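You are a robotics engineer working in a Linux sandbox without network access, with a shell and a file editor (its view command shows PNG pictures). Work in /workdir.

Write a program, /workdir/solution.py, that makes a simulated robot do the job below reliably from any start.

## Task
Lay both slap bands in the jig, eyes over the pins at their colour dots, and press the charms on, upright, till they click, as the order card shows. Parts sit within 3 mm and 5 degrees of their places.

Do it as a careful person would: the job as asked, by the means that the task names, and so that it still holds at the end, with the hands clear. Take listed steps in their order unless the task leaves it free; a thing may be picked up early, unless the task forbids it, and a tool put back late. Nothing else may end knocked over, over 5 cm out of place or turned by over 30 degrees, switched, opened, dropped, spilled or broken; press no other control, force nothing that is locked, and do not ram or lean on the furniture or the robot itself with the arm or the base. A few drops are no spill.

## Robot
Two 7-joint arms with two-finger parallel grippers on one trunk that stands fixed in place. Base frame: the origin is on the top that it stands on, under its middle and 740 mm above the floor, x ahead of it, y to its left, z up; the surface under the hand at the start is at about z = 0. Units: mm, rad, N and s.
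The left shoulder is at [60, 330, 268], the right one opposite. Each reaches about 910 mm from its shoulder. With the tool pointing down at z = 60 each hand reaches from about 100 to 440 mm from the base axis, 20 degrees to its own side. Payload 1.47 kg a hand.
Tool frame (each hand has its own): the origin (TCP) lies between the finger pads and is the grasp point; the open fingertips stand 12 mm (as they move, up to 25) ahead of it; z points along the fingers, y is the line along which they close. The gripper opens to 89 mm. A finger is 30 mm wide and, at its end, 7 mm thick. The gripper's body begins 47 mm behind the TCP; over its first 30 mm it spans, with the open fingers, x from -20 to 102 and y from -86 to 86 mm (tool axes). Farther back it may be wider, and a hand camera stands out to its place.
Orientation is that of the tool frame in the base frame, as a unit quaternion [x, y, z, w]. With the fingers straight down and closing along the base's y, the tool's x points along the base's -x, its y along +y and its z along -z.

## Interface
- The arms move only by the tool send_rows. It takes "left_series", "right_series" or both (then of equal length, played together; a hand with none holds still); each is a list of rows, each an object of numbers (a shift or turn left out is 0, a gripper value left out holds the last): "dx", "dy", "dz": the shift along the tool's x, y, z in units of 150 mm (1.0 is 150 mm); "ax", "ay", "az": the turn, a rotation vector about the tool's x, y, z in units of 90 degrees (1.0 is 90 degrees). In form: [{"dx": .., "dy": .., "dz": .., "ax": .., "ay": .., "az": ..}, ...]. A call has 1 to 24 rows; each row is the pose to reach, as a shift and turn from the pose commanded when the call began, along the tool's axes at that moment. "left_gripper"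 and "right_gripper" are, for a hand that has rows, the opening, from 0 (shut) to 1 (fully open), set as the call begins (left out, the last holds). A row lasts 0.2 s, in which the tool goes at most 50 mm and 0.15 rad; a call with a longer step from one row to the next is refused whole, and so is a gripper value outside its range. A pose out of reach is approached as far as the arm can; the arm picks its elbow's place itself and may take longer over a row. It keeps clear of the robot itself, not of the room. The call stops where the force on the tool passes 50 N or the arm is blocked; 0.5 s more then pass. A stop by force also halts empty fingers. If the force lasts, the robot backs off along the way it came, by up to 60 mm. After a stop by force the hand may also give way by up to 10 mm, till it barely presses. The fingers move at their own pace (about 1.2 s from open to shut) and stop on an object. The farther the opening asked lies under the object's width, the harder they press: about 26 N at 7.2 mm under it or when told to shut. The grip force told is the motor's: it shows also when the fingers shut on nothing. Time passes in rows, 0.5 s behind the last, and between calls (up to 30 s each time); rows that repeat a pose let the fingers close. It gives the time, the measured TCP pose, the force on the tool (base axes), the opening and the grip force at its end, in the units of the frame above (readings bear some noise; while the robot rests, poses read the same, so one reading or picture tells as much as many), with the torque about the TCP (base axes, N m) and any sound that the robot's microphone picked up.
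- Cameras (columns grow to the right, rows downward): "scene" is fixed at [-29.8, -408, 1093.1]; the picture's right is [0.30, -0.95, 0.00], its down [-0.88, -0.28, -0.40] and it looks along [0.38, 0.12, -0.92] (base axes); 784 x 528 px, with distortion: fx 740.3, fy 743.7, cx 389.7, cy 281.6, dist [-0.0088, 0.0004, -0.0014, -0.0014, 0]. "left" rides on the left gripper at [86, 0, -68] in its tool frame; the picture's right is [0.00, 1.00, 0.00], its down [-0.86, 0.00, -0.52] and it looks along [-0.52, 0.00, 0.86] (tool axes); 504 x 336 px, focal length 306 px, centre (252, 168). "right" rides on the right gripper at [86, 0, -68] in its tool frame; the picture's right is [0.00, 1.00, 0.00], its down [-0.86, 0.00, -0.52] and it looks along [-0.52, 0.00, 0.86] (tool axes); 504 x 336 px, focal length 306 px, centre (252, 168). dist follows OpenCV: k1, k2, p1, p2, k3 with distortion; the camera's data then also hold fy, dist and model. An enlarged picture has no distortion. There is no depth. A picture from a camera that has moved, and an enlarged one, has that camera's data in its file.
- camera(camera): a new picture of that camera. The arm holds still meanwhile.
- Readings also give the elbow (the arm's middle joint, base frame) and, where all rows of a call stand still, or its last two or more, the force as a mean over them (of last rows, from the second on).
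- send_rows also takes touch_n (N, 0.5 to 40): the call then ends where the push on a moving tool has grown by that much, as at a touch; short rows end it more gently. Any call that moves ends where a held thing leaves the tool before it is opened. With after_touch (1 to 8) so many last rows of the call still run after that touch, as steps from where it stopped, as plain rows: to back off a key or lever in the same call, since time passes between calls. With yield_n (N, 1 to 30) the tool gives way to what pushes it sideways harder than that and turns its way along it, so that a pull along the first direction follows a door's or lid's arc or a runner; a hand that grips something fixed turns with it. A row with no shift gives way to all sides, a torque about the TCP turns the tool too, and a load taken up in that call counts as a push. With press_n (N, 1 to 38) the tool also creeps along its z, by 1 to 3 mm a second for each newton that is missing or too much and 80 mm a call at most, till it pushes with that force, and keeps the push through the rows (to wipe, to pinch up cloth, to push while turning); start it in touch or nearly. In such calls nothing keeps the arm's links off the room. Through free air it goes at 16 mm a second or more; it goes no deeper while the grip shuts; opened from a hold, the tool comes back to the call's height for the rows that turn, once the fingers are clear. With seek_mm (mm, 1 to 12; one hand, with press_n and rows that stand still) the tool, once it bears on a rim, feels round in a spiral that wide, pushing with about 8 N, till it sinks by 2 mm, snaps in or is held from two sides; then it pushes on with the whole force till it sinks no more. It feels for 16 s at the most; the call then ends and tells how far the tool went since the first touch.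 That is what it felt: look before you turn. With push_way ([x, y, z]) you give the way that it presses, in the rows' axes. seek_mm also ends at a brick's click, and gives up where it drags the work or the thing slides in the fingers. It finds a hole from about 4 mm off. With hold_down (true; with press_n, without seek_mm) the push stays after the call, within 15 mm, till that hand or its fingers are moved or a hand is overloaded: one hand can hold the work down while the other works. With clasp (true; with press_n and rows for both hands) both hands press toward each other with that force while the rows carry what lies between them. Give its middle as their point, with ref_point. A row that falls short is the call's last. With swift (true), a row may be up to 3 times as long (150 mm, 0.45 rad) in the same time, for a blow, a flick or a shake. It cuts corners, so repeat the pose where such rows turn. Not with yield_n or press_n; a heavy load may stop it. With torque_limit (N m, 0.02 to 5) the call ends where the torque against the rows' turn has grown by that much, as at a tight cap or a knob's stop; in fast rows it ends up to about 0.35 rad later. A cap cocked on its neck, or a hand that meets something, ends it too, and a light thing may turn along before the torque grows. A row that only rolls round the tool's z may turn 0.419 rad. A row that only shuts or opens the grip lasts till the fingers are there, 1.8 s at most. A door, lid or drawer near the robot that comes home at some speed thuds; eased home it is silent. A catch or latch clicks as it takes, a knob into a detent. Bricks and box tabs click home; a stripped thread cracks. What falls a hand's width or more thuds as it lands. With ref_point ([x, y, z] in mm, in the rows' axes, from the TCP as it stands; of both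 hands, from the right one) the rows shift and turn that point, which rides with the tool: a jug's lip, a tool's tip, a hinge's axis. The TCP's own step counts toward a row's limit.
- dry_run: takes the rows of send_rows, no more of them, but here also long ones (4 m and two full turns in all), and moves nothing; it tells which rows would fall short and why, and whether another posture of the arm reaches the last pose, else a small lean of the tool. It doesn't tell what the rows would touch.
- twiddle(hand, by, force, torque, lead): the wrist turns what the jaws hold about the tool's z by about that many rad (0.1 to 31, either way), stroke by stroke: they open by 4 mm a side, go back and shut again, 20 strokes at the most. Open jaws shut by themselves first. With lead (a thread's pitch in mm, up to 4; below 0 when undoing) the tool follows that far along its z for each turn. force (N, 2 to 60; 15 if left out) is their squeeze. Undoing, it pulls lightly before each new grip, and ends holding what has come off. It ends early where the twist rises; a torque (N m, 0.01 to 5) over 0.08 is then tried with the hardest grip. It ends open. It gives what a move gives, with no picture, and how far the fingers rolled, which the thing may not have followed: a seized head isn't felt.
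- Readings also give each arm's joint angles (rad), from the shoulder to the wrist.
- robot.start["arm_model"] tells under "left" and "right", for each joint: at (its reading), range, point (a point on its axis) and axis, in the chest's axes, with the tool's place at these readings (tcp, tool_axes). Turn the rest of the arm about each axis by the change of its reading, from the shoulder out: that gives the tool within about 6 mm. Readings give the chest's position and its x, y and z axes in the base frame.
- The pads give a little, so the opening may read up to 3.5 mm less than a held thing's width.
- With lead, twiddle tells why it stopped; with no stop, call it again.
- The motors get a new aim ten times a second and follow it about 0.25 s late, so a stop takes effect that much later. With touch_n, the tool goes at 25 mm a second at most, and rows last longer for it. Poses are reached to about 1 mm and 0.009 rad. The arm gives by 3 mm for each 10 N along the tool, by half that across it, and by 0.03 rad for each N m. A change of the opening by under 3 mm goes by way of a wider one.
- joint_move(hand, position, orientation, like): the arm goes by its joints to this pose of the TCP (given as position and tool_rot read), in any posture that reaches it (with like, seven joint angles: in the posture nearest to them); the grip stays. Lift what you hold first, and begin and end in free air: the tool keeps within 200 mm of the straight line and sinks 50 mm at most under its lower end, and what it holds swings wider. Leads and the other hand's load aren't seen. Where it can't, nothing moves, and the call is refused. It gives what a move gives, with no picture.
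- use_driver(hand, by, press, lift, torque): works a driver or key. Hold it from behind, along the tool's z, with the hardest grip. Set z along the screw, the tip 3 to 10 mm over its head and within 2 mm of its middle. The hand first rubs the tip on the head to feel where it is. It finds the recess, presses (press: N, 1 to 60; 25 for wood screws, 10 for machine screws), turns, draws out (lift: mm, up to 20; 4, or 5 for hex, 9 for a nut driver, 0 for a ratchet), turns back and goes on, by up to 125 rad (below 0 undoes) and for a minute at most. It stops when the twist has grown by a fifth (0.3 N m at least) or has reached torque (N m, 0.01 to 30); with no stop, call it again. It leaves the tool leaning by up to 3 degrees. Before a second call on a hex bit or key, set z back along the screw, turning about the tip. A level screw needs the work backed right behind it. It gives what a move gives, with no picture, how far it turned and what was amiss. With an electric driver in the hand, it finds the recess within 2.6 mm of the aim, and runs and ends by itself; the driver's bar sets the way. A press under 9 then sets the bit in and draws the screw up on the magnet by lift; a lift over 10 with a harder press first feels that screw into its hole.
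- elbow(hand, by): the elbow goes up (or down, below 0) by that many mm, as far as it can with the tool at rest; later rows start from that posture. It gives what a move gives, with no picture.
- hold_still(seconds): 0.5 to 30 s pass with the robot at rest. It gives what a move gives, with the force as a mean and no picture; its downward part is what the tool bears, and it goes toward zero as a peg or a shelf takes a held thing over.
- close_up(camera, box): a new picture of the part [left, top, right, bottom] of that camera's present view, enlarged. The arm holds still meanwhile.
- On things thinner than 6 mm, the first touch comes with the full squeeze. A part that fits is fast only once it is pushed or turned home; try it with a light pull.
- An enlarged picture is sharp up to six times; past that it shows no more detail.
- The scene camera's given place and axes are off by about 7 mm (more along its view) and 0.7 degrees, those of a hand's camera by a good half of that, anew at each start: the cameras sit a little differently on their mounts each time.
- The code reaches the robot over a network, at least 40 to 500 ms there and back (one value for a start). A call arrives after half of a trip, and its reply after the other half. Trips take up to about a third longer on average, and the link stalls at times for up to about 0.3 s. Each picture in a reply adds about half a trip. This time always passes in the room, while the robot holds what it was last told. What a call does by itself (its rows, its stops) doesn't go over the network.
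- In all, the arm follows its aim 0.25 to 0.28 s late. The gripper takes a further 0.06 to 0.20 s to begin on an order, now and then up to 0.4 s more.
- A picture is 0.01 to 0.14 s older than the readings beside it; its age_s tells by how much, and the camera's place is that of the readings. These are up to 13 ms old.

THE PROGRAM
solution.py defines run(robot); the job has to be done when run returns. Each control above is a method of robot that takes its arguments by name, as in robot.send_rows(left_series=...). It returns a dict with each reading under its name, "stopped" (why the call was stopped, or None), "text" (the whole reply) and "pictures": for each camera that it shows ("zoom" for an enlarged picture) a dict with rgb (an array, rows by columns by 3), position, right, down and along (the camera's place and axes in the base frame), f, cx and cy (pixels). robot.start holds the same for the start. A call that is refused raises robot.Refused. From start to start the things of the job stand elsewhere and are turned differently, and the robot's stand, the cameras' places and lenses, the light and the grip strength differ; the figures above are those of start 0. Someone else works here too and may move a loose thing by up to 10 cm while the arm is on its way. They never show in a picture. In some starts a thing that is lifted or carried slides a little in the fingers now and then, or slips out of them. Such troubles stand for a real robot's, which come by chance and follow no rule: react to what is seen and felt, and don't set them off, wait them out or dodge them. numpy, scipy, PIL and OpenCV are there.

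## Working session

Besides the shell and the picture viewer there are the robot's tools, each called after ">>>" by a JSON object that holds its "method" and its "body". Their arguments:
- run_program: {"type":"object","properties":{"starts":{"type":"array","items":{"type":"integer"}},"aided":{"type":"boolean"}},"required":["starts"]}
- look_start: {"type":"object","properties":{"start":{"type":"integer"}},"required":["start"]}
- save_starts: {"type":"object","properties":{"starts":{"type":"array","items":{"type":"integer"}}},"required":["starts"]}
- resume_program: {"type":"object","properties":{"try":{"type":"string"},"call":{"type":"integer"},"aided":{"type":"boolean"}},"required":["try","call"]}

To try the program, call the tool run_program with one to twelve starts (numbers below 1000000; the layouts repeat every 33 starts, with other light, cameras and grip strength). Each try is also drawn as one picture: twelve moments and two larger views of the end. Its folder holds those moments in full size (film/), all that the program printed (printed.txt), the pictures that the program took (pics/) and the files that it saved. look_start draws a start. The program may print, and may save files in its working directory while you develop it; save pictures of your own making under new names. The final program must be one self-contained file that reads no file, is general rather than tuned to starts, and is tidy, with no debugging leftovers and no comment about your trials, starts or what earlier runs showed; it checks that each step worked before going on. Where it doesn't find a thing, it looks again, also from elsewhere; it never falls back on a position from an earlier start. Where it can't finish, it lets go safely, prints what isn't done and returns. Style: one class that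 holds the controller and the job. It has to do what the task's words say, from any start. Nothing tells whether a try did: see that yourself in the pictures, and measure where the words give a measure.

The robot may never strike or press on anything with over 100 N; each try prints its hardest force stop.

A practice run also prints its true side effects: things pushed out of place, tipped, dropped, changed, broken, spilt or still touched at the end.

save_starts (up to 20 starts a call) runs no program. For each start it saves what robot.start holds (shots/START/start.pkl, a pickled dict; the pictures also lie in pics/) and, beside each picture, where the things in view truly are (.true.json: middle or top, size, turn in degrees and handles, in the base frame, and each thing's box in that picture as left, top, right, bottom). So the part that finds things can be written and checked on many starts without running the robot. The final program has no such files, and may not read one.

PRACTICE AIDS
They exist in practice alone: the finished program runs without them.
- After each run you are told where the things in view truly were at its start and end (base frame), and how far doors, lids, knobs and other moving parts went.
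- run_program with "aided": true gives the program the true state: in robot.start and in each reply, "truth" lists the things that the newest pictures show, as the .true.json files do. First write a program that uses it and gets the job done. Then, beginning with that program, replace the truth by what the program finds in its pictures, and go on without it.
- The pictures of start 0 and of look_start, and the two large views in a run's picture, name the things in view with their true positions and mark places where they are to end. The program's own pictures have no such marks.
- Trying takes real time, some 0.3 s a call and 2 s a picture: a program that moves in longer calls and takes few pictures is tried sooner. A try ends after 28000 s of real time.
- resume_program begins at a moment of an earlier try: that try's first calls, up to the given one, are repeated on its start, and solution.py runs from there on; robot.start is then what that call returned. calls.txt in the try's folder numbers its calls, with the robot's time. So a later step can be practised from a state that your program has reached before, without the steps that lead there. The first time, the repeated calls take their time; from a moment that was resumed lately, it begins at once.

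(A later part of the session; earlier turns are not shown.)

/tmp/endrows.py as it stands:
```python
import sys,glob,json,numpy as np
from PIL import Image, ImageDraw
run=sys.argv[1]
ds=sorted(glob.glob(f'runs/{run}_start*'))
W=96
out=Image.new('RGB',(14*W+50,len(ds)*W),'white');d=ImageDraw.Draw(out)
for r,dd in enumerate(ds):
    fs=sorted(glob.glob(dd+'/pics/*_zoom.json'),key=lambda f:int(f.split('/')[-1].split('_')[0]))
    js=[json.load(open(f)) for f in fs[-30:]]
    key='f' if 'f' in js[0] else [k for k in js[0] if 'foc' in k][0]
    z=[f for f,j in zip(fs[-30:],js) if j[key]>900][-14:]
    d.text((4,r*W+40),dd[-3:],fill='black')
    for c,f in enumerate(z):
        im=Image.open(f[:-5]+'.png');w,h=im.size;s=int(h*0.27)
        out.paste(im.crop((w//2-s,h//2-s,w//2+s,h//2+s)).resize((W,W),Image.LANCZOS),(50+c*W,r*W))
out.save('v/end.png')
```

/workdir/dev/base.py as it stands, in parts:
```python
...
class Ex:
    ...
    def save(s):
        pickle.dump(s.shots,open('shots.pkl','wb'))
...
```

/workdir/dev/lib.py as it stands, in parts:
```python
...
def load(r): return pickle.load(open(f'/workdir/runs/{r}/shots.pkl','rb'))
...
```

View /workdir/v/end.png

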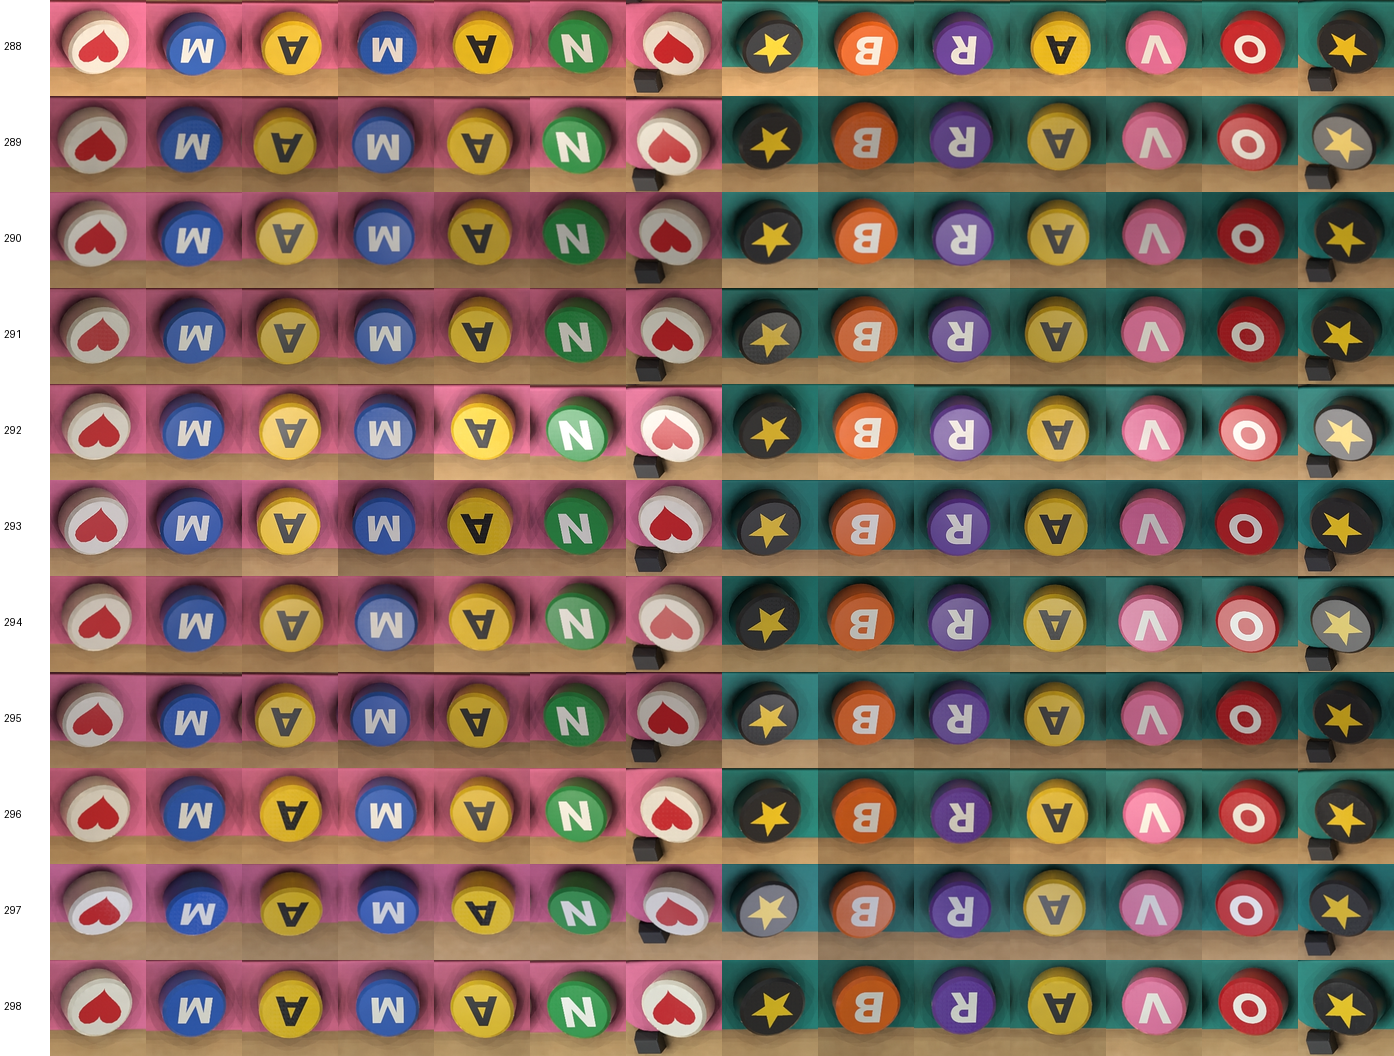

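>>> {"method": "run_program", "body": {"starts": [299,300,301,302,303,304,305,306,307,308], "aided": false}}

```text
start 299: the program ran to its end; ended at 857 s after 627 calls; force stops 0; side effects: none; picture: runs/040_start299/film.png
truly, at the start (base frame, mm): band jig middle [283.0, -198.0, 14.0], turned -13.0 degrees; slap band middle [183.0, 34.0, 18.0], turned -56.0 degrees; slap band middle [164.0, -562.0, 18.0], turned -100.0 degrees; heart charm middle [464.0, -588.0, 5.0], turned 30.0 degrees; letter m charm middle [294.0, 233.0, 5.0], turned 154.0 degrees; letter a charm middle [353.0, -588.0, 12.0], turned 73.0 degrees; letter m charm middle [518.0, 95.0, 5.0], turned -109.0 degrees; letter a charm middle [283.0, -577.0, 12.0], turned -5.0 degrees; letter n charm middle [447.0, -46.0, 5.0], turned -79.0 degrees; heart charm middle [470.0, -465.0, 5.0], turned 128.0 degrees; star charm middle [325.0, 50.0, 12.0], turned -59.0 degrees; letter b charm middle [168.0, -717.0, 5.0], turned -88.0 degrees; letter r charm middle [408.0, 55.0, 12.0], turned -104.0 degrees; letter a charm middle [309.0, -535.0, 12.0], turned -66.0 degrees; letter v charm middle [298.0, 118.0, 12.0], turned 105.0 degrees; letter o charm middle [285.0, -459.0, 12.0], turned 45.0 degrees
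truly, at the end (base frame, mm): band jig middle [283.0, -198.0, 14.0], turned -13.0 degrees; slap band middle [291.0, -163.0, 22.0], turned -13.0 degrees; slap band middle [275.0, -232.0, 22.0], turned -13.0 degrees; heart charm middle [380.0, -184.0, 28.0], turned -13.0 degrees; letter m charm middle [299.0, -165.0, 28.0], turned -13.0 degrees; letter a charm middle [271.0, -158.0, 28.0], turned -14.0 degrees; letter m charm middle [244.0, -152.0, 28.0], turned -13.0 degrees; letter a charm middle [326.0, -171.0, 28.0], turned -14.0 degrees; letter n charm middle [353.0, -178.0, 28.0], turned -13.0 degrees; heart charm middle [217.0, -145.0, 28.0], turned -13.0 degrees; star charm middle [364.0, -253.0, 28.0], turned -86.0 degrees; letter b charm middle [228.0, -221.0, 28.0], turned -13.0 degrees; letter r charm middle [255.0, -228.0, 28.0], turned -12.0 degrees; letter a charm middle [283.0, -234.0, 28.0], turned -14.0 degrees; letter v charm middle [310.0, -241.0, 28.0], turned -14.0 degrees; letter o charm middle [337.0, -247.0, 28.0], turned -15.0 degrees
Setback: the thing slipped out of the fingers
Setback: the thing slipped out of the fingers
Both bands are laid and all charms are on.

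start 300: the program ran to its end; ended at 648 s after 583 calls; force stops 0; side effects: none; picture: runs/040_start300/film.png
truly, at the start (base frame, mm): band jig middle [321.0, 292.0, 14.0], turned -173.0 degrees; slap band middle [169.0, 520.0, 18.0], turned -79.0 degrees; slap band middle [172.0, -1.0, 18.0], turned -125.0 degrees; heart charm middle [441.0, -155.0, 5.0], turned -1.0 degrees; letter m charm middle [488.0, 658.0, 5.0], turned -40.0 degrees; letter a charm middle [375.0, -102.0, 12.0], turned -27.0 degrees; letter m charm middle [337.0, 699.0, 5.0], turned -160.0 degrees; letter a charm middle [311.0, -134.0, 12.0], turned 121.0 degrees; letter n charm middle [458.0, 458.0, 5.0], turned -155.0 degrees; heart charm middle [553.0, 36.0, 5.0], turned -38.0 degrees; star charm middle [316.0, 531.0, 12.0], turned -58.0 degrees; letter b charm middle [327.0, -220.0, 5.0], turned -122.0 degrees; letter r charm middle [452.0, 519.0, 5.0], turned 138.0 degrees; letter a charm middle [317.0, -54.0, 12.0], turned -66.0 degrees; letter v charm middle [287.0, 596.0, 12.0], turned 53.0 degrees; letter o charm middle [289.0, -1.0, 12.0], turned -87.0 degrees
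truly, at the end (base frame, mm): band jig middle [321.0, 292.0, 14.0], turned -173.0 degrees; slap band middle [317.0, 328.0, 22.0], turned -173.0 degrees; letter m charm middle [317.0, 256.0, 28.0], turned -173.0 degrees; letter m charm middle [373.0, 263.0, 28.0], turned -173.0 degrees; letter n charm middle [262.0, 249.0, 28.0], turned -173.0 degrees; star charm middle [392.0, 338.0, 28.0], turned -101.0 degrees; letter r charm middle [337.0, 331.0, 28.0], turned -173.0 degrees; letter o charm middle [253.0, 320.0, 28.0], turned 8.0 degrees; star charm middle [225.0, 317.0, 28.0], turned -173.0 degrees; bead dish middle [308.0, 816.0, 20.0], turned -90.0 degrees; band rest middle [169.0, 520.0, 8.0], turned -79.0 degrees; bead dish middle [328.0, -634.0, 20.0], turned -90.0 degrees; closing bar middle [388.0, -800.0, 19.0], turned -90.0 degrees; small parts board middle [388.0, -800.0, 8.0], turned -90.0 degrees; beading board middle [344.0, 532.0, 4.0], turned -89.0 degrees
Both bands are laid and all charms are on.

start 301: the program ran to its end; ended at 934 s after 711 calls; force stops 0; side effects: none; picture: runs/040_start301/film.png
truly, at the start (base frame, mm): band jig middle [303.0, -150.0, 14.0], turned -90.0 degrees; slap band middle [112.0, 40.0, 18.0], turned -74.0 degrees; slap band middle [161.0, -449.0, 18.0], turned -93.0 degrees; heart charm middle [444.0, -547.0, 10.0], turned -55.0 degrees; letter m charm middle [403.0, 306.0, 5.0], turned -117.0 degrees; letter a charm middle [428.0, -496.0, 12.0], turned 64.0 degrees; letter m charm middle [454.0, 135.0, 5.0], turned 56.0 degrees; letter a charm middle [321.0, -522.0, 10.0], turned 131.0 degrees; letter n charm middle [471.0, -125.0, 5.0], turned 22.0 degrees; heart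 charm middle [445.0, -405.0, 9.0], turned -92.0 degrees; star charm middle [322.0, 146.0, 12.0], turned -56.0 degrees; letter b charm middle [265.0, -613.0, 5.0], turned 92.0 degrees; letter r charm middle [405.0, 174.0, 12.0], turned -96.0 degrees; letter a charm middle [354.0, -456.0, 12.0], turned -68.0 degrees; letter v charm middle [353.0, 200.0, 12.0], turned -156.0 degrees; star charm middle [332.0, 33.0, 12.0], turned -134.0 degrees
truly, at the end (base frame, mm): band jig middle [303.0, -150.0, 14.0], turned -90.0 degrees; slap band middle [340.0, -149.0, 22.0], turned -90.0 degrees; slap band middle [268.0, -149.0, 22.0], turned -90.0 degrees; heart charm middle [340.0, -241.0, 28.0], turned -90.0 degrees; letter m charm middle [340.0, -101.0, 28.0], turned -90.0 degrees; letter a charm middle [268.0, -157.0, 28.0], turned -90.0 degrees; letter m charm middle [340.0, -157.0, 28.0], turned -90.0 degrees; letter a charm middle [340.0, -129.0, 28.0], turned -89.0 degrees; letter n charm middle [340.0, -213.0, 28.0], turned 90.0 degrees; heart charm middle [340.0, -73.0, 28.0], turned -89.0 degrees; star charm middle [268.0, -241.0, 28.0], turned -90.0 degrees; letter b charm middle [268.0, -101.0, 28.0], turned -90.0 degrees; letter r charm middle [268.0, -129.0, 28.0], turned -89.0 degrees; letter a charm middle [340.0, -185.0, 28.0], turned -91.0 degrees; letter v charm middle [268.0, -185.0, 28.0], turned -90.0 degrees; letter o charm middle [268.0, -213.0, 28.0], turned -88.0 degrees
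Setback: the thing is not in the fingers
Setback: the thing slipped out of the fingers
Setback: no hand can take this charm to its stud
Setback: the thing slipped out of the fingers
Setback: the thing slipped out of the fingers
Setback: no way to the next pose
Both bands are laid and all charms are on.

start 302: the program ran to its end; ended at 795 s after 576 calls; force stops 0; side effects: none; picture: runs/040_start302/film.png
truly, at the start (base frame, mm): band jig middle [303.0, -150.0, 14.0], turned -90.0 degrees; slap band middle [119.0, 20.0, 18.0], turned -93.0 degrees; slap band middle [175.0, -382.0, 18.0], turned -86.0 degrees; letter m charm middle [488.0, 317.0, 5.0], turned 107.0 degrees; letter a charm middle [548.0, -506.0, 5.0], turned -152.0 degrees; letter m charm middle [487.0, 211.0, 5.0], turned -86.0 degrees; letter a charm middle [303.0, -517.0, 12.0], turned 162.0 degrees; letter n charm middle [449.0, -4.0, 5.0], turned -170.0 degrees; heart charm middle [504.0, -395.0, 5.0], turned 62.0 degrees; star charm middle [293.0, 157.0, 12.0], turned -50.0 degrees; letter r charm middle [437.0, 103.0, 5.0], turned 26.0 degrees; letter a charm middle [293.0, -439.0, 12.0], turned -119.0 degrees; letter v charm middle [314.0, 212.0, 12.0], turned -68.0 degrees; letter o charm middle [310.0, -384.0, 12.0], turned -43.0 degrees; star charm middle [214.0, 28.0, 5.0], turned 17.0 degrees; moon charm middle [366.0, -433.0, 12.0], turned -143.0 degrees
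truly, at the end (base frame, mm): band jig middle [303.0, -150.0, 14.0], turned -90.0 degrees; slap band middle [339.0, -150.0, 22.0], turned -90.0 degrees; slap band middle [267.0, -150.0, 22.0], turned -90.0 degrees; heart charm middle [339.0, -242.0, 28.0], turned -91.0 degrees; letter m charm middle [339.0, -158.0, 28.0], turned -90.0 degrees; letter a charm middle [339.0, -130.0, 28.0], turned -89.0 degrees; letter m charm middle [339.0, -102.0, 28.0], turned -90.0 degrees; letter a charm middle [267.0, -158.0, 28.0], turned -90.0 degrees; letter n charm middle [339.0, -214.0, 28.0], turned 90.0 degrees; heart charm middle [339.0, -74.0, 28.0], turned -89.0 degrees; star charm middle [267.0, -242.0, 28.0], turned -90.0 degrees; letter b charm middle [267.0, -102.0, 28.0], turned -91.0 degrees; letter r charm middle [267.0, -130.0, 28.0], turned -89.0 degrees; letter a charm middle [339.0, -186.0, 28.0], turned -89.0 degrees; letter v charm middle [267.0, -186.0, 28.0], turned -91.0 degrees; letter o charm middle [267.0, -214.0, 28.0], turned -90.0 degrees
Both bands are laid and all charms are on.

start 303: the program ran to its end; ended at 764 s after 694 calls; force stops 0; side effects: none; picture: runs/040_start303/film.png
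truly, at the start (base frame, mm): band jig middle [340.0, 250.0, 14.0], turned 180.0 degrees; slap band middle [184.0, 514.0, 18.0], turned -73.0 degrees; slap band middle [112.0, 1.0, 18.0], turned -88.0 degrees; heart charm middle [383.0, -243.0, 5.0], turned -124.0 degrees; letter m charm middle [398.0, 589.0, 12.0], turned 34.0 degrees; letter a charm middle [518.0, -84.0, 5.0], turned -60.0 degrees; letter m charm middle [514.0, 597.0, 5.0], turned 31.0 degrees; letter a charm middle [291.0, -108.0, 10.0], turned -43.0 degrees; letter n charm middle [481.0, 378.0, 5.0], turned 173.0 degrees; heart charm middle [379.0, 1.0, 12.0], turned -56.0 degrees; star charm middle [320.0, 439.0, 12.0], turned -63.0 degrees; letter b charm middle [326.0, -152.0, 12.0], turned -129.0 degrees; letter r charm middle [458.0, 460.0, 5.0], turned 80.0 degrees; letter a charm middle [310.0, -50.0, 12.0], turned -30.0 degrees; letter v charm middle [307.0, 500.0, 12.0], turned -53.0 degrees; letter o charm middle [291.0, -3.0, 10.0], turned -81.0 degrees
truly, at the end (base frame, mm): band jig middle [339.0, 248.0, 14.0], turned -180.0 degrees; slap band middle [339.0, 212.0, 22.0], turned -180.0 degrees; slap band middle [339.0, 285.0, 22.0], turned -180.0 degrees; heart charm middle [247.0, 212.0, 28.0], turned 180.0 degrees; letter m charm middle [331.0, 212.0, 28.0], turned -180.0 degrees; letter a charm middle [303.0, 212.0, 28.0], turned 179.0 degrees; letter m charm middle [387.0, 213.0, 28.0], turned -180.0 degrees; letter a charm middle [359.0, 213.0, 28.0], turned -179.0 degrees; letter n charm middle [275.0, 212.0, 28.0], turned -180.0 degrees; heart charm middle [415.0, 213.0, 28.0], turned -180.0 degrees; star charm middle [415.0, 285.0, 28.0], turned -108.0 degrees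; letter b charm middle [387.0, 285.0, 28.0], turned -179.0 degrees; letter r charm middle [359.0, 285.0, 28.0], turned -180.0 degrees; letter a charm middle [331.0, 285.0, 28.0], turned -179.0 degrees; letter v charm middle [303.0, 285.0, 28.0], turned -180.0 degrees; letter o charm middle [275.0, 285.0, 28.0], turned 0.0 degrees
Setback: the thing is not in the fingers
Both bands are laid and all charms are on.

start 304: the program ran to its end; ended at 832 s after 682 calls; force stops 0; side effects: none; picture: runs/040_start304/film.png
truly, at the start (base frame, mm): band jig middle [283.0, -216.0, 14.0], turned -162.0 degrees; slap band middle [205.0, 64.0, 18.0], turned -105.0 degrees; slap band middle [138.0, -541.0, 18.0], turned -70.0 degrees; heart charm middle [406.0, -644.0, 12.0], turned 132.0 degrees; letter m charm middle [481.0, 83.0, 5.0], turned -97.0 degrees; letter a charm middle [381.0, -601.0, 12.0], turned -30.0 degrees; letter m charm middle [401.0, 145.0, 12.0], turned 120.0 degrees; letter a charm middle [290.0, -613.0, 9.0], turned -120.0 degrees; letter n charm middle [455.0, -5.0, 5.0], turned 46.0 degrees; heart charm middle [472.0, -430.0, 5.0], turned 8.0 degrees; star charm middle [325.0, 50.0, 12.0], turned -59.0 degrees; letter b charm middle [249.0, -552.0, 5.0], turned -9.0 degrees; letter r charm middle [522.0, 27.0, 5.0], turned 36.0 degrees; letter a charm middle [325.0, -550.0, 12.0], turned -68.0 degrees; letter v charm middle [326.0, 102.0, 12.0], turned -64.0 degrees; letter o charm middle [339.0, -488.0, 12.0], turned -134.0 degrees
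truly, at the end (base frame, mm): band jig middle [276.0, -219.0, 14.0], turned -163.0 degrees; slap band middle [286.0, -254.0, 22.0], turned -163.0 degrees; slap band middle [266.0, -185.0, 22.0], turned -162.0 degrees; heart charm middle [359.0, -231.0, 28.0], turned -162.0 degrees; letter m charm middle [279.0, -256.0, 28.0], turned -163.0 degrees; letter a charm middle [305.0, -248.0, 28.0], turned -163.0 degrees; letter m charm middle [332.0, -239.0, 28.0], turned -163.0 degrees; letter a charm middle [258.0, -188.0, 28.0], turned -163.0 degrees; letter n charm middle [225.0, -273.0, 28.0], turned 17.0 degrees; heart charm middle [199.0, -281.0, 28.0], turned -162.0 degrees; star charm middle [338.0, -162.0, 28.0], turned -90.0 degrees; letter b charm middle [312.0, -171.0, 28.0], turned -163.0 degrees; letter r charm middle [285.0, -179.0, 28.0], turned -163.0 degrees; letter a charm middle [252.0, -264.0, 28.0], turned -161.0 degrees; letter v charm middle [232.0, -196.0, 28.0], turned -163.0 degrees; letter o charm middle [205.0, -205.0, 28.0], turned 15.0 degrees
Setback: the thing is not in the fingers
Both bands are laid and all charms are on.

start 305: the program ran to its end; ended at 1679 s after 1402 calls; force stops 0; side effects: ws pink6 on the floor; picture: runs/040_start305/film.png
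truly, at the start (base frame, mm): band jig middle [303.0, 226.0, 14.0], turned -179.0 degrees; slap band middle [172.0, 459.0, 18.0], turned -83.0 degrees; heart charm middle [544.0, -184.0, 5.0], turned 9.0 degrees; letter m charm middle [366.0, 674.0, 12.0], turned -180.0 degrees; letter a charm middle [522.0, -11.0, 5.0], turned 38.0 degrees; letter m charm middle [435.0, 577.0, 5.0], turned 98.0 degrees; letter a charm middle [355.0, -151.0, 12.0], turned -151.0 degrees; letter n charm middle [441.0, 376.0, 5.0], turned -50.0 degrees; heart charm middle [442.0, -7.0, 5.0], turned -125.0 degrees; star charm middle [291.0, 526.0, 10.0], turned 169.0 degrees; letter b charm middle [225.0, -155.0, 5.0], turned -178.0 degrees; letter r charm middle [449.0, 486.0, 5.0], turned -145.0 degrees; letter a charm middle [282.0, -34.0, 5.0], turned 45.0 degrees; letter v charm middle [326.0, 602.0, 12.0], turned -64.0 degrees; letter o charm middle [307.0, 34.0, 12.0], turned 172.0 degrees; star charm middle [327.0, 478.0, 12.0], turned -153.0 degrees
truly, at the end (base frame, mm): band jig middle [303.0, 226.0, 14.0], turned -179.0 degrees; slap band middle [304.0, 190.0, 22.0], turned -179.0 degrees; slap band middle [303.0, 261.0, 22.0], turned -179.0 degrees; heart charm middle [212.0, 189.0, 28.0], turned 180.0 degrees; letter m charm middle [352.0, 191.0, 28.0], turned -178.0 degrees; letter a charm middle [295.0, 261.0, 28.0], turned -179.0 degrees; letter m charm middle [296.0, 190.0, 28.0], turned -180.0 degrees; letter a charm middle [268.0, 190.0, 28.0], turned 179.0 degrees; letter n charm middle [240.0, 190.0, 28.0], turned -180.0 degrees; star charm middle [379.0, 262.0, 28.0], turned -35.0 degrees; letter b charm middle [351.0, 262.0, 28.0], turned -179.0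 degrees; letter r charm middle [323.0, 262.0, 28.0], turned -179.0 degrees; letter a charm middle [324.0, 191.0, 28.0], turned 180.0 degrees; letter v charm middle [267.0, 261.0, 28.0], turned -180.0 degrees; letter o charm middle [239.0, 261.0, 28.0], turned -178.0 degrees; star charm middle [211.0, 260.0, 28.0], turned 109.0 degrees
Setback: the thing slipped out of the fingers
Setback: the thing slipped out of the fingers
Setback: the charm has turned in the fingers
Not done: charm 1 of band 1

start 306: the program ran to its end; ended at 874 s after 682 calls; force stops 0; side effects: none; picture: runs/040_start306/film.png
truly, at the start (base frame, mm): band jig middle [303.0, -150.0, 14.0], turned -90.0 degrees; slap band middle [214.0, 166.0, 18.0], turned -87.0 degrees; slap band middle [225.0, -472.0, 18.0], turned -93.0 degrees; heart charm middle [310.0, -581.0, 5.0], turned 81.0 degrees; letter m charm middle [535.0, 252.0, 5.0], turned 144.0 degrees; letter a charm middle [469.0, -535.0, 12.0], turned -1.0 degrees; letter m charm middle [357.0, 207.0, 12.0], turned -130.0 degrees; letter n charm middle [485.0, -62.0, 5.0], turned -70.0 degrees; heart charm middle [492.0, -415.0, 12.0], turned 66.0 degrees; star charm middle [310.0, 141.0, 12.0], turned -87.0 degrees; letter b charm middle [447.0, -600.0, 9.0], turned 40.0 degrees; letter r charm middle [520.0, 77.0, 5.0], turned 46.0 degrees; letter a charm middle [421.0, -471.0, 12.0], turned -57.0 degrees; letter v charm middle [303.0, 208.0, 12.0], turned -64.0 degrees; letter o charm middle [412.0, -420.0, 12.0], turned -35.0 degrees; star charm middle [285.0, 96.0, 12.0], turned -159.0 degrees
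truly, at the end (base frame, mm): band jig middle [303.0, -151.0, 14.0], turned -90.0 degrees; slap band middle [340.0, -151.0, 22.0], turned -90.0 degrees; slap band middle [268.0, -150.0, 22.0], turned -90.0 degrees; heart charm middle [339.0, -243.0, 28.0], turned -90.0 degrees; letter m charm middle [340.0, -159.0, 28.0], turned -90.0 degrees; letter a charm middle [268.0, -158.0, 28.0], turned -90.0 degrees; letter m charm middle [340.0, -103.0, 28.0], turned -90.0 degrees; letter a charm middle [340.0, -131.0, 28.0], turned -90.0 degrees; letter n charm middle [339.0, -215.0, 28.0], turned -91.0 degrees; heart charm middle [340.0, -75.0, 28.0], turned -92.0 degrees; star charm middle [268.0, -242.0, 28.0], turned -90.0 degrees; letter b charm middle [268.0, -102.0, 28.0], turned -90.0 degrees; letter r charm middle [268.0, -130.0, 28.0], turned -88.0 degrees; letter a charm middle [340.0, -187.0, 28.0], turned -90.0 degrees; letter v charm middle [268.0, -186.0, 28.0], turned -91.0 degrees; letter o charm middle [268.0, -214.0, 28.0], turned 91.0 degrees
Setback: the thing slipped out of the fingers
Both bands are laid and all charms are on.

start 307: the program ran to its end; ended at 684 s after 592 calls; force stops 0; side effects: none; picture: runs/040_start307/film.png
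truly, at the start (base frame, mm): band jig middle [324.0, -178.0, 14.0], turned 164.0 degrees; slap band middle [164.0, 80.0, 18.0], turned -119.0 degrees; slap band middle [194.0, -435.0, 18.0], turned -106.0 degrees; heart charm middle [563.0, -513.0, 5.0], turned 91.0 degrees; letter m charm middle [524.0, 312.0, 5.0], turned 103.0 degrees; letter a charm middle [372.0, -513.0, 12.0], turned -25.0 degrees; letter m charm middle [419.0, 167.0, 12.0], turned -126.0 degrees; letter a charm middle [317.0, -517.0, 12.0], turned -67.0 degrees; letter n charm middle [407.0, 5.0, 12.0], turned -112.0 degrees; heart charm middle [361.0, -411.0, 12.0], turned -51.0 degrees; star charm middle [342.0, 101.0, 12.0], turned -53.0 degrees; letter b charm middle [480.0, -664.0, 5.0], turned 149.0 degrees; letter r charm middle [399.0, 118.0, 12.0], turned -127.0 degrees; letter a charm middle [326.0, -473.0, 12.0], turned 155.0 degrees; letter v charm middle [301.0, 140.0, 9.0], turned -122.0 degrees; letter o charm middle [308.0, -415.0, 12.0], turned -40.0 degrees
truly, at the end (base frame, mm): band jig middle [324.0, -179.0, 14.0], turned 164.0 degrees; slap band middle [315.0, -214.0, 22.0], turned 164.0 degrees; slap band middle [334.0, -145.0, 22.0], turned 164.0 degrees; heart charm middle [226.0, -188.0, 28.0], turned 164.0 degrees; letter m charm middle [307.0, -211.0, 28.0], turned 164.0 degrees; letter a charm middle [327.0, -143.0, 28.0], turned 164.0 degrees; letter m charm middle [361.0, -227.0, 28.0], turned 164.0 degrees; letter a charm middle [280.0, -204.0, 28.0], turned 164.0 degrees; letter n charm middle [253.0, -196.0, 28.0], turned 164.0 degrees; heart charm middle [388.0, -235.0, 28.0], turned 163.0 degrees; star charm middle [246.0, -119.0, 28.0], turned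 -52.0 degrees; letter b charm middle [381.0, -158.0, 28.0], turned 164.0 degrees; letter r charm middle [354.0, -151.0, 28.0], turned 164.0 degrees; letter a charm middle [334.0, -219.0, 28.0], turned 163.0 degrees; letter v charm middle [300.0, -135.0, 28.0], turned 163.0 degrees; letter o charm middle [273.0, -127.0, 28.0], turned -17.0 degrees
Setback: the thing is not in the fingers
Both bands are laid and all charms are on.

start 308: the program ran to its end; ended at 1109 s after 865 calls; force stops 0; side effects: none; picture: runs/040_start308/film.png
truly, at the start (base frame, mm): band jig middle [303.0, -250.0, 14.0], turned -90.0 degrees; slap band middle [146.0, -23.0, 18.0], turned -110.0 degrees; slap band middle [134.0, -531.0, 18.0], turned -110.0 degrees; heart charm middle [455.0, -719.0, 5.0], turned 61.0 degrees; letter m charm middle [577.0, 70.0, 5.0], turned 154.0 degrees; letter a charm middle [362.0, -608.0, 12.0], turned -32.0 degrees; letter m charm middle [507.0, 55.0, 5.0], turned 76.0 degrees; letter a charm middle [285.0, -594.0, 12.0], turned 17.0 degrees; letter n charm middle [442.0, -109.0, 5.0], turned 94.0 degrees; heart charm middle [432.0, -377.0, 5.0], turned -132.0 degrees; star charm middle [312.0, 52.0, 12.0], turned 30.0 degrees; letter b charm middle [292.0, -646.0, 12.0], turned -25.0 degrees; letter r charm middle [512.0, 97.0, 5.0], turned 94.0 degrees; letter a charm middle [300.0, -522.0, 12.0], turned -173.0 degrees; letter v charm middle [345.0, 137.0, 12.0], turned -178.0 degrees; letter o charm middle [252.0, -477.0, 5.0], turned 148.0 degrees
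truly, at the end (base frame, mm): band jig middle [303.0, -250.0, 14.0], turned -90.0 degrees; slap band middle [340.0, -249.0, 22.0], turned -90.0 degrees; slap band middle [268.0, -249.0, 22.0], turned -90.0 degrees; heart charm middle [340.0, -341.0, 28.0], turned -89.0 degrees; letter m charm middle [339.0, -201.0, 28.0], turned -92.0 degrees; letter a charm middle [268.0, -257.0, 28.0], turned -89.0 degrees; letter m charm middle [340.0, -257.0, 28.0], turned -89.0 degrees; letter a charm middle [340.0, -285.0, 28.0], turned -90.0 degrees; letter n charm middle [340.0, -313.0, 28.0], turned 90.0 degrees; heart charm middle [339.0, -173.0, 28.0], turned -89.0 degrees; star charm middle [267.0, -173.0, 28.0], turned 55.0 degrees; letter b charm middle [268.0, -201.0, 28.0], turned -90.0 degrees; letter r charm middle [268.0, -229.0, 28.0], turned -89.0 degrees; letter a charm middle [340.0, -229.0, 28.0], turned -90.0 degrees; letter v charm middle [268.0, -285.0, 28.0], turned -91.0 degrees; letter o charm middle [268.0, -313.0, 28.0], turned -89.0 degrees
Setback: the thing is not in the fingers
Setback: the thing slipped out of the fingers
Setback: the thing slipped out of the fingers
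Setback: the charm has turned in the fingers
Both bands are laid and all charms are on.
```

```bash
cd /workdir; md5sum solution.py; python3 /tmp/endrows.py 040; cat runs/040_start305/printed.txt; ls runs/040_start305/film; ls runs/040_start305/pics | wc -l; head -5 runs/040_start305/calls.txt; cat dev/tail.py | head -80
```

```text
13e329be09b941bef97579799e545624  solution.py
Setback: the thing slipped out of the fingers
Setback: the thing slipped out of the fingers
Setback: the charm has turned in the fingers
Not done: charm 1 of band 1
00_0s.png
01_50s.png
02_103s.png
03_170s.png
04_270s.png
05_413s.png
06_565s.png
07_735s.png
08_906s.png
09_1114s.png
10_1370s.png
11_1679s.png
1846
1 1.3 s send_rows
2 3.1 s send_rows
3 8.0 s send_rows
4 12.3 s send_rows
5 12.7 s close_up


# ---- development recorder ----
import pickle as _pk, sys as _sys, time as _time, traceback as _tb
def _six(T): return ' '.join(f'{v:.1f}' for v in [*T[:3,3]])+f' y{np.degrees(heading(T)):.2f} t{np.degrees(min(tilt(T),np.pi-tilt(T))):.1f}'
_SKIP=('play','move','look','run','step','_step','call','go','try_routes','<genexpr>','<listcomp>','fit','fit_band','laid_band','_wrapped','<module>','_refit')
def _who(n=2): return '/'.join([f.name for f in _tb.extract_stack()[:-1] if f.name not in _SKIP][-n:])
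class _Rec:
    def __init__(s,robot):
        s.r=robot;s.start=robot.start;s.Refused=robot.Refused;s.f=open('rec.pkl','wb');s.n=0;s.t0=_time.time();_pk.dump(('start',{},dict(robot.start)),s.f)
    def __getattr__(s,name):
        def call(**k):
            s.n+=1;st=_who()
            try: r=getattr(s.r,name)(**k)
            except s.Refused as x:
                print(f'#{s.n} {name} REFUSED {st} {x}');_pk.dump((name,k,str(x)),s.f);raise
            _pk.dump((name,k,{a:b for a,b in dict(r).items() if a!='pictures' or name=='close_up'}),s.f);s.f.flush()
            ex=[l[:260] for l in r['text'].split('\n') if l and not l.startswith(('time','left_','right_','chest','head')) and 'allow a turn' not in l]
            if name=='send_rows':
                o={a:b for a,b in k.items() if 'series' not in a}
                print(f"#{s.n} t{r['time']} {st} "+' '.join(f"{h[0].upper()}{len(k[h+'_series'])} {r[h+'_position']} F{r[h+'_wrist_force']} w{r[h+'_width']}" for h in SIDE if h+'_series' in k),{a.split('_')[-1] if 'grip' in a else a:np.round(b,2).tolist() for a,b in o.items()} or '',ex or '')
            elif name=='joint_move':
                print(f"#{s.n} t{r['time']} JOINT {_who(3)} {k['hand']} like{np.round(k['like'],1).tolist()} got{np.round(r[k['hand']+'_joint angles'],1).tolist()}",ex or '')
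            elif name=='dry_run':
                if 'short' in r['text']: print(f'#{s.n} dry {st}',ex)
            else: print(f"#{s.n} pic {st} {k.get('camera')} {k.get('box')}")
            return r
        return call
_fit,_size=fit,size_up
def fit(views,model,*a,**k):
    r=_fit(views,model,*a,**k);who=_who(1)
    if who not in('fit_charm','size_up','read_design','locate_band','locate_jig','measure_on_stud','find_fallen','find_rim','refit'):
        print(f"   fit {who} {'JIG' if model is JIG else 'BAND' if hasattr(model,'colour') else 'charm'} {_six(r.pose)} d{np.round(carry(inv(a[0]),r.pose[:3,3]),1)} s{r.score:.2f} {np.round(r.agree,1).tolist()}"+(f' seat {_six(r.seat)}' if k.get('calibrate') else ''))
    return r
def _idx(d): return [x is d for x in _job.designs].index(True)
def size_up(view,charm):
    r=_size(view,charm);print(f"   charm {_idx(charm.design)} {_six(r.pose)} s{r.score:.3f} k{r.printed[0,0]:.3f} {np.round(r.printed[:2,3],2)}");return r
_ff,_refit=find_fallen,refit
def find_fallen(views,place):
    r=_ff(views,place)
    if r is not None: print(f"   FALLEN {len(views)} {np.round(carry(r,CHARM_MIDDLE),1)} tilt{np.degrees(tilt(r)):.0f} facing{np.degrees(facing(r)):.0f} marks {markings(views,r):.2f} {markings(views,r@frame(2*CHARM_MIDDLE,(np.pi,0,0))):.3f}")
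    return r
def refit(view,charm,guess,*a):
    r=_refit(view,charm,guess,*a)
    if 'measure_on_stud' not in _who(1): print(f"   refit {_six(r.pose)} d{np.round(carry(inv(guess),r.pose[:3,3]),1)} s{r.score:.2f} like{r.likeness:.2f} {np.round(r.agree,1).tolist()}")
    return r
def _spy(name,show):
    old=getattr(Bracelets,name)
    def _wrapped(self,*a,**k):
        t=_time.process_time();r=old(self,*a,**k);print(f'   {name}',show(self,r,*a),f'cpu{_time.process_time()-t:.1f}');return r
    setattr(Bracelets,name,_wrapped)
_slot=lambda s,slot:[x is slot for x in s.slots].index(True)
_spy('measure_on_stud',lambda s,r,slot,seat:f'slot{_slot(s,slot)} d{_idx(slot.design)} '+('UNSEEN' if r is None else f'askew{np.degrees(r):.2f} off{np.round(carry(inv(s.slot_pose(slot)),slot.charm.pose[:3,3])[:2],1)} clicked{slot.clicked}'))
_spy('rake',lambda s,r,c:_six(c.pose))
_spy('plan_charm',lambda s,r,c,slots:'NONE' if not r else f"d{_idx(c.design)} {r.hand} p{r.posture} cost{r.cost:.1f} {'slot%d'%_slot(s,r.slot) if r.slot else 'RELAY'} {_six(r.grasp)} > {_six(r.release)}")
_spy('find_band',lambda s,r,lane:_six(r))
_spy('check_band',lambda s,r,lane:lane.done)
_spy('survey',lambda s,r,*a:sorted(_idx(c.design) for c in s.charms))
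_oldstep=Bracelets.step
def _step(self):
    try: return _oldstep(self)
    except (RuntimeError,LookupError) as x:
        if type(x) in (IndexError,KeyError): print("BUG",_tb.format_exc())
        raise
    except Exception:
        print('BUG',_tb.format_exc());raise
Bracelets.step=_step
def run(robot):
    global _job
    out=_sys.stdout;_sys.stdout=open('log.txt','w',buffering=1);t0=_time.time()
    try:
        _job=Bracelets(_Rec(robot));_job.run()
    except Exception:
        print(_tb.format_exc())
    print('real',round(_time.time()-t0),'sim',_job.now['time'])
    _sys.stdout=out
    L=open('log.txt').read().split('\n');print('\n'.join(l[:110] for l in L[:-3] if l.startswith(('Setback','While')))[-400:]);print('\n'.join(L[-3:]))
```

View /workdir/v/end.png

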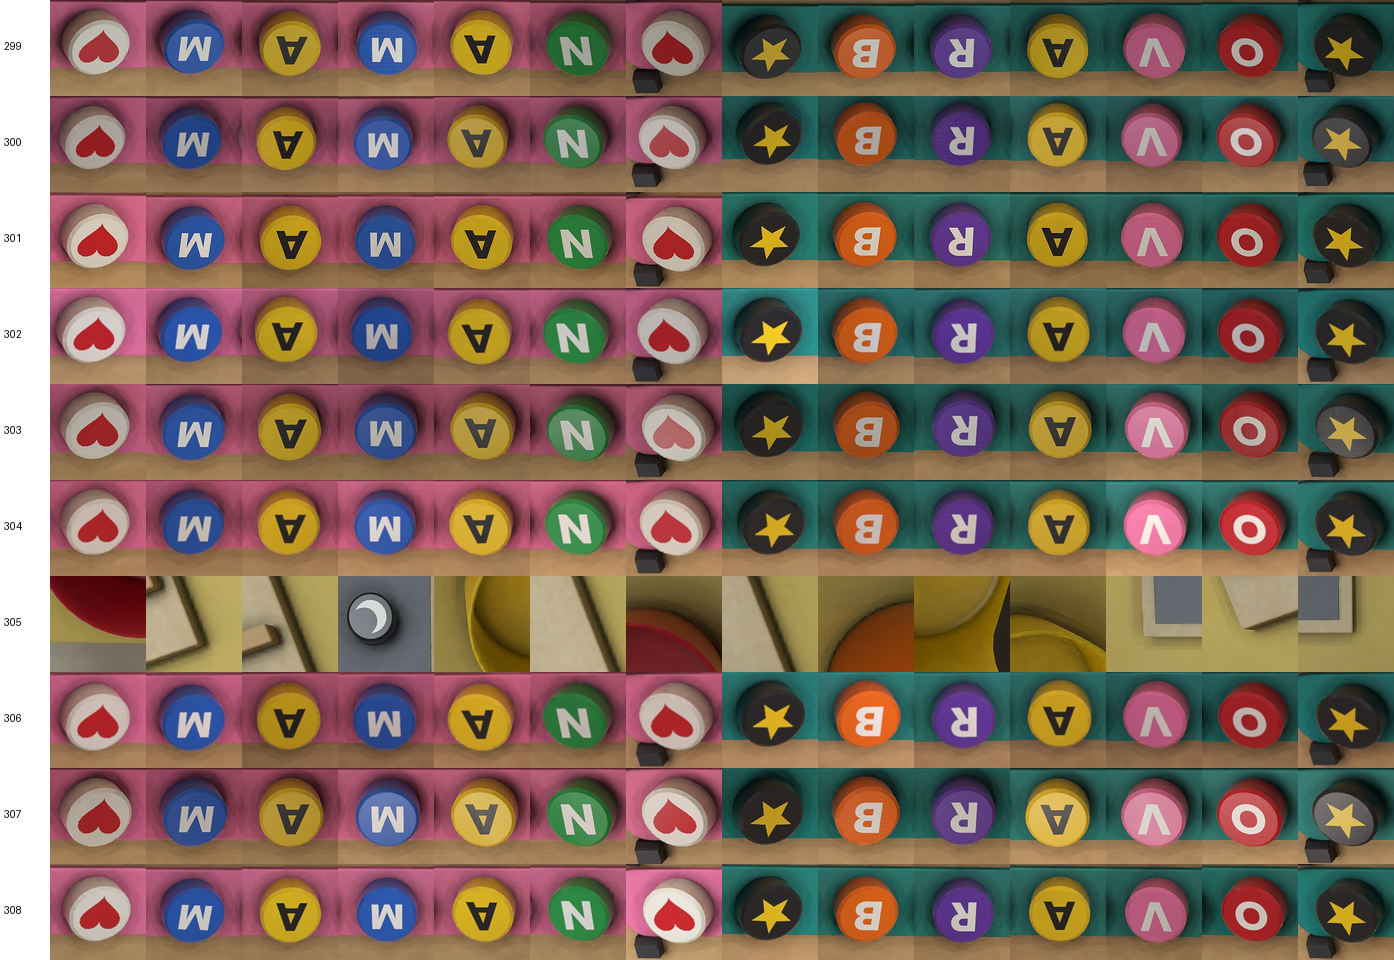

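View /workdir/runs/040_start305/film.png

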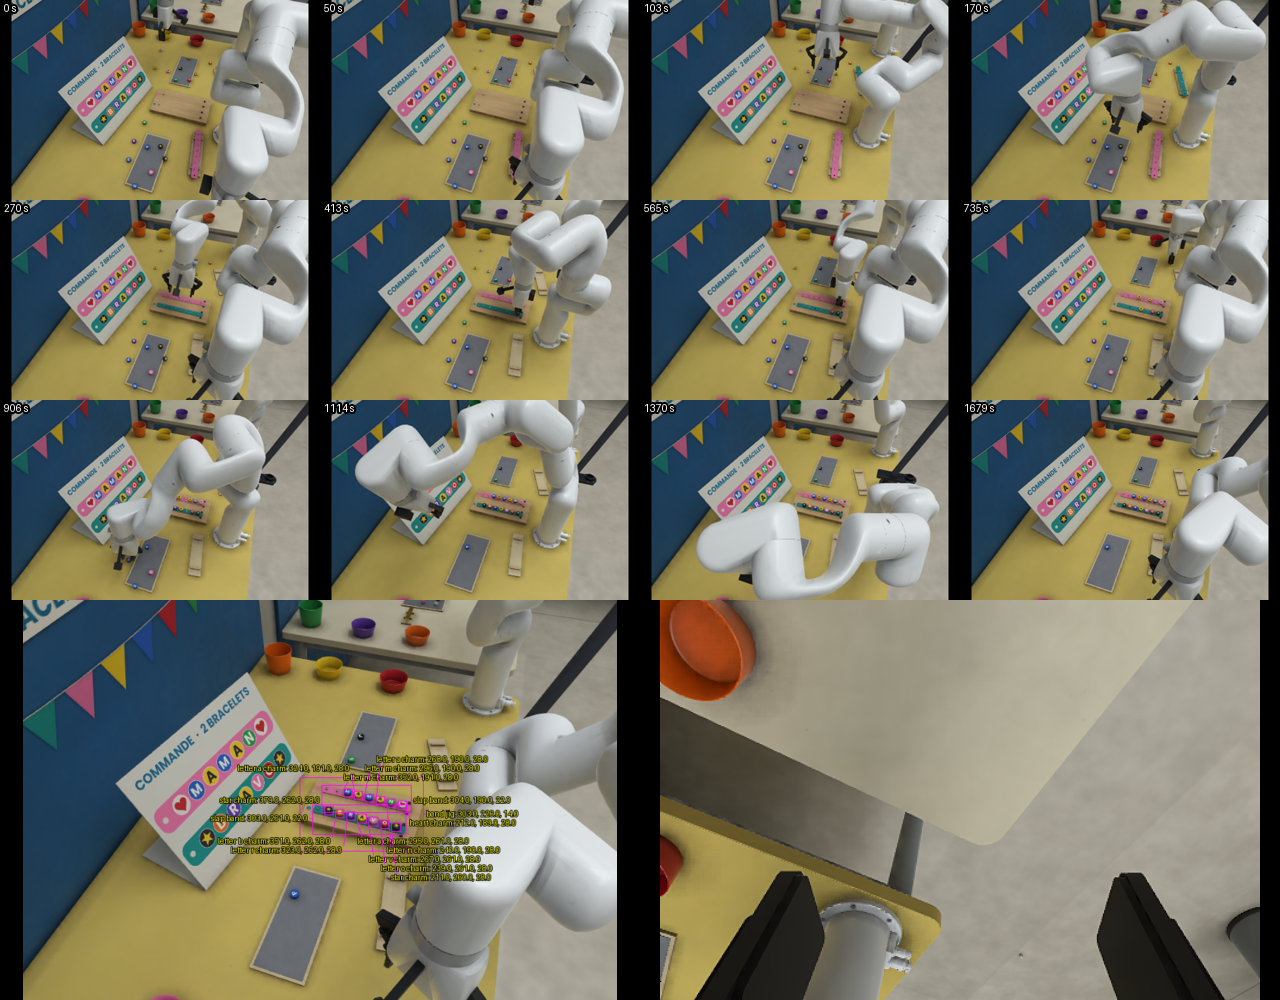

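```bash
cd /workdir; cat > /tmp/seq.py <<'E'
import glob,json,numpy as np
from PIL import Image, ImageDraw
dd='runs/040_start305'
fs=sorted(glob.glob(dd+'/pics/*_zoom.json'),key=lambda f:int(f.split('/')[-1].split('_')[0]))
js=[json.load(open(f)) for f in fs]
f0=min(j['f'] for j in js)
z=[j['f']/f0 for j in js]
hits=[i for i in range(1,len(js)-1) if abs(z[i]-3)<0.1 and abs(z[i+1]-1)<0.05 and js[i+1]['position'][2]>250]
print([(fs[i].split('/')[-1],js[i]['position'],js[i+1]['position']) for i in hits])
out=Image.new('RGB',(4*378,len(hits[:4])*252),'white');d=ImageDraw.Draw(out)
for r,i in enumerate(hits[:4]):
    for c,k in enumerate(range(i,i+4)):
        out.paste(Image.open(fs[k][:-5]+'.png').resize((378,252)),(c*378,r*252));d.text((c*378+4,r*252+4),fs[k].split('/')[-1],fill='red')
out.save('v/seq305.png')
E
python3 /tmp/seq.py; grep -h "Setback" runs/038_*/printed.txt runs/039_*/printed.txt runs/040_*/printed.txt | sort | uniq -c; grep -l "slipped" runs/03[89]_*/printed.txt runs/040_*/printed.txt | wc -l; cmp solution.py runs/040_start305/solution.py && echo identical
```

```text
[('362_zoom.json', [493.3, 68.8, 169.0], [356.6, 188.4, 320.0]), ('381_zoom.json', [624.7, -171.2, 168.4], [362.0, 68.6, 346.1])]
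      1 Setback: no hand can take this charm to its stud
      4 Setback: no way to the next pose
      5 Setback: the charm has turned in the fingers
     13 Setback: the thing is not in the fingers
     19 Setback: the thing slipped out of the fingers
      2 Setback: what seemed a fallen charm is none
11
identical
```

View /workdir/v/seq305.png

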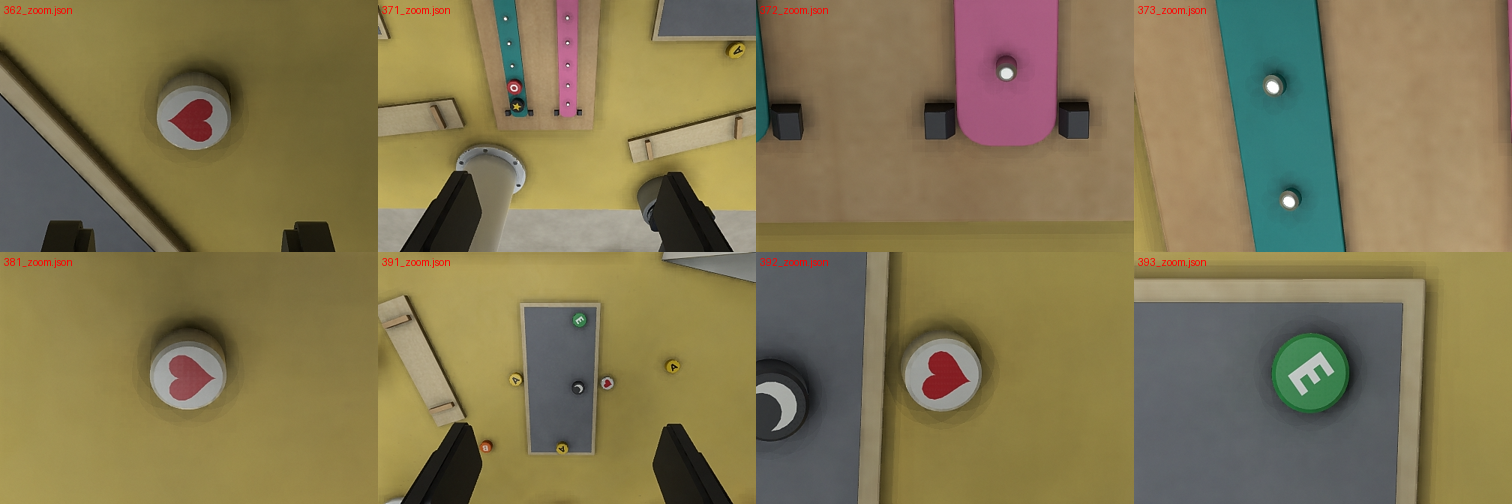

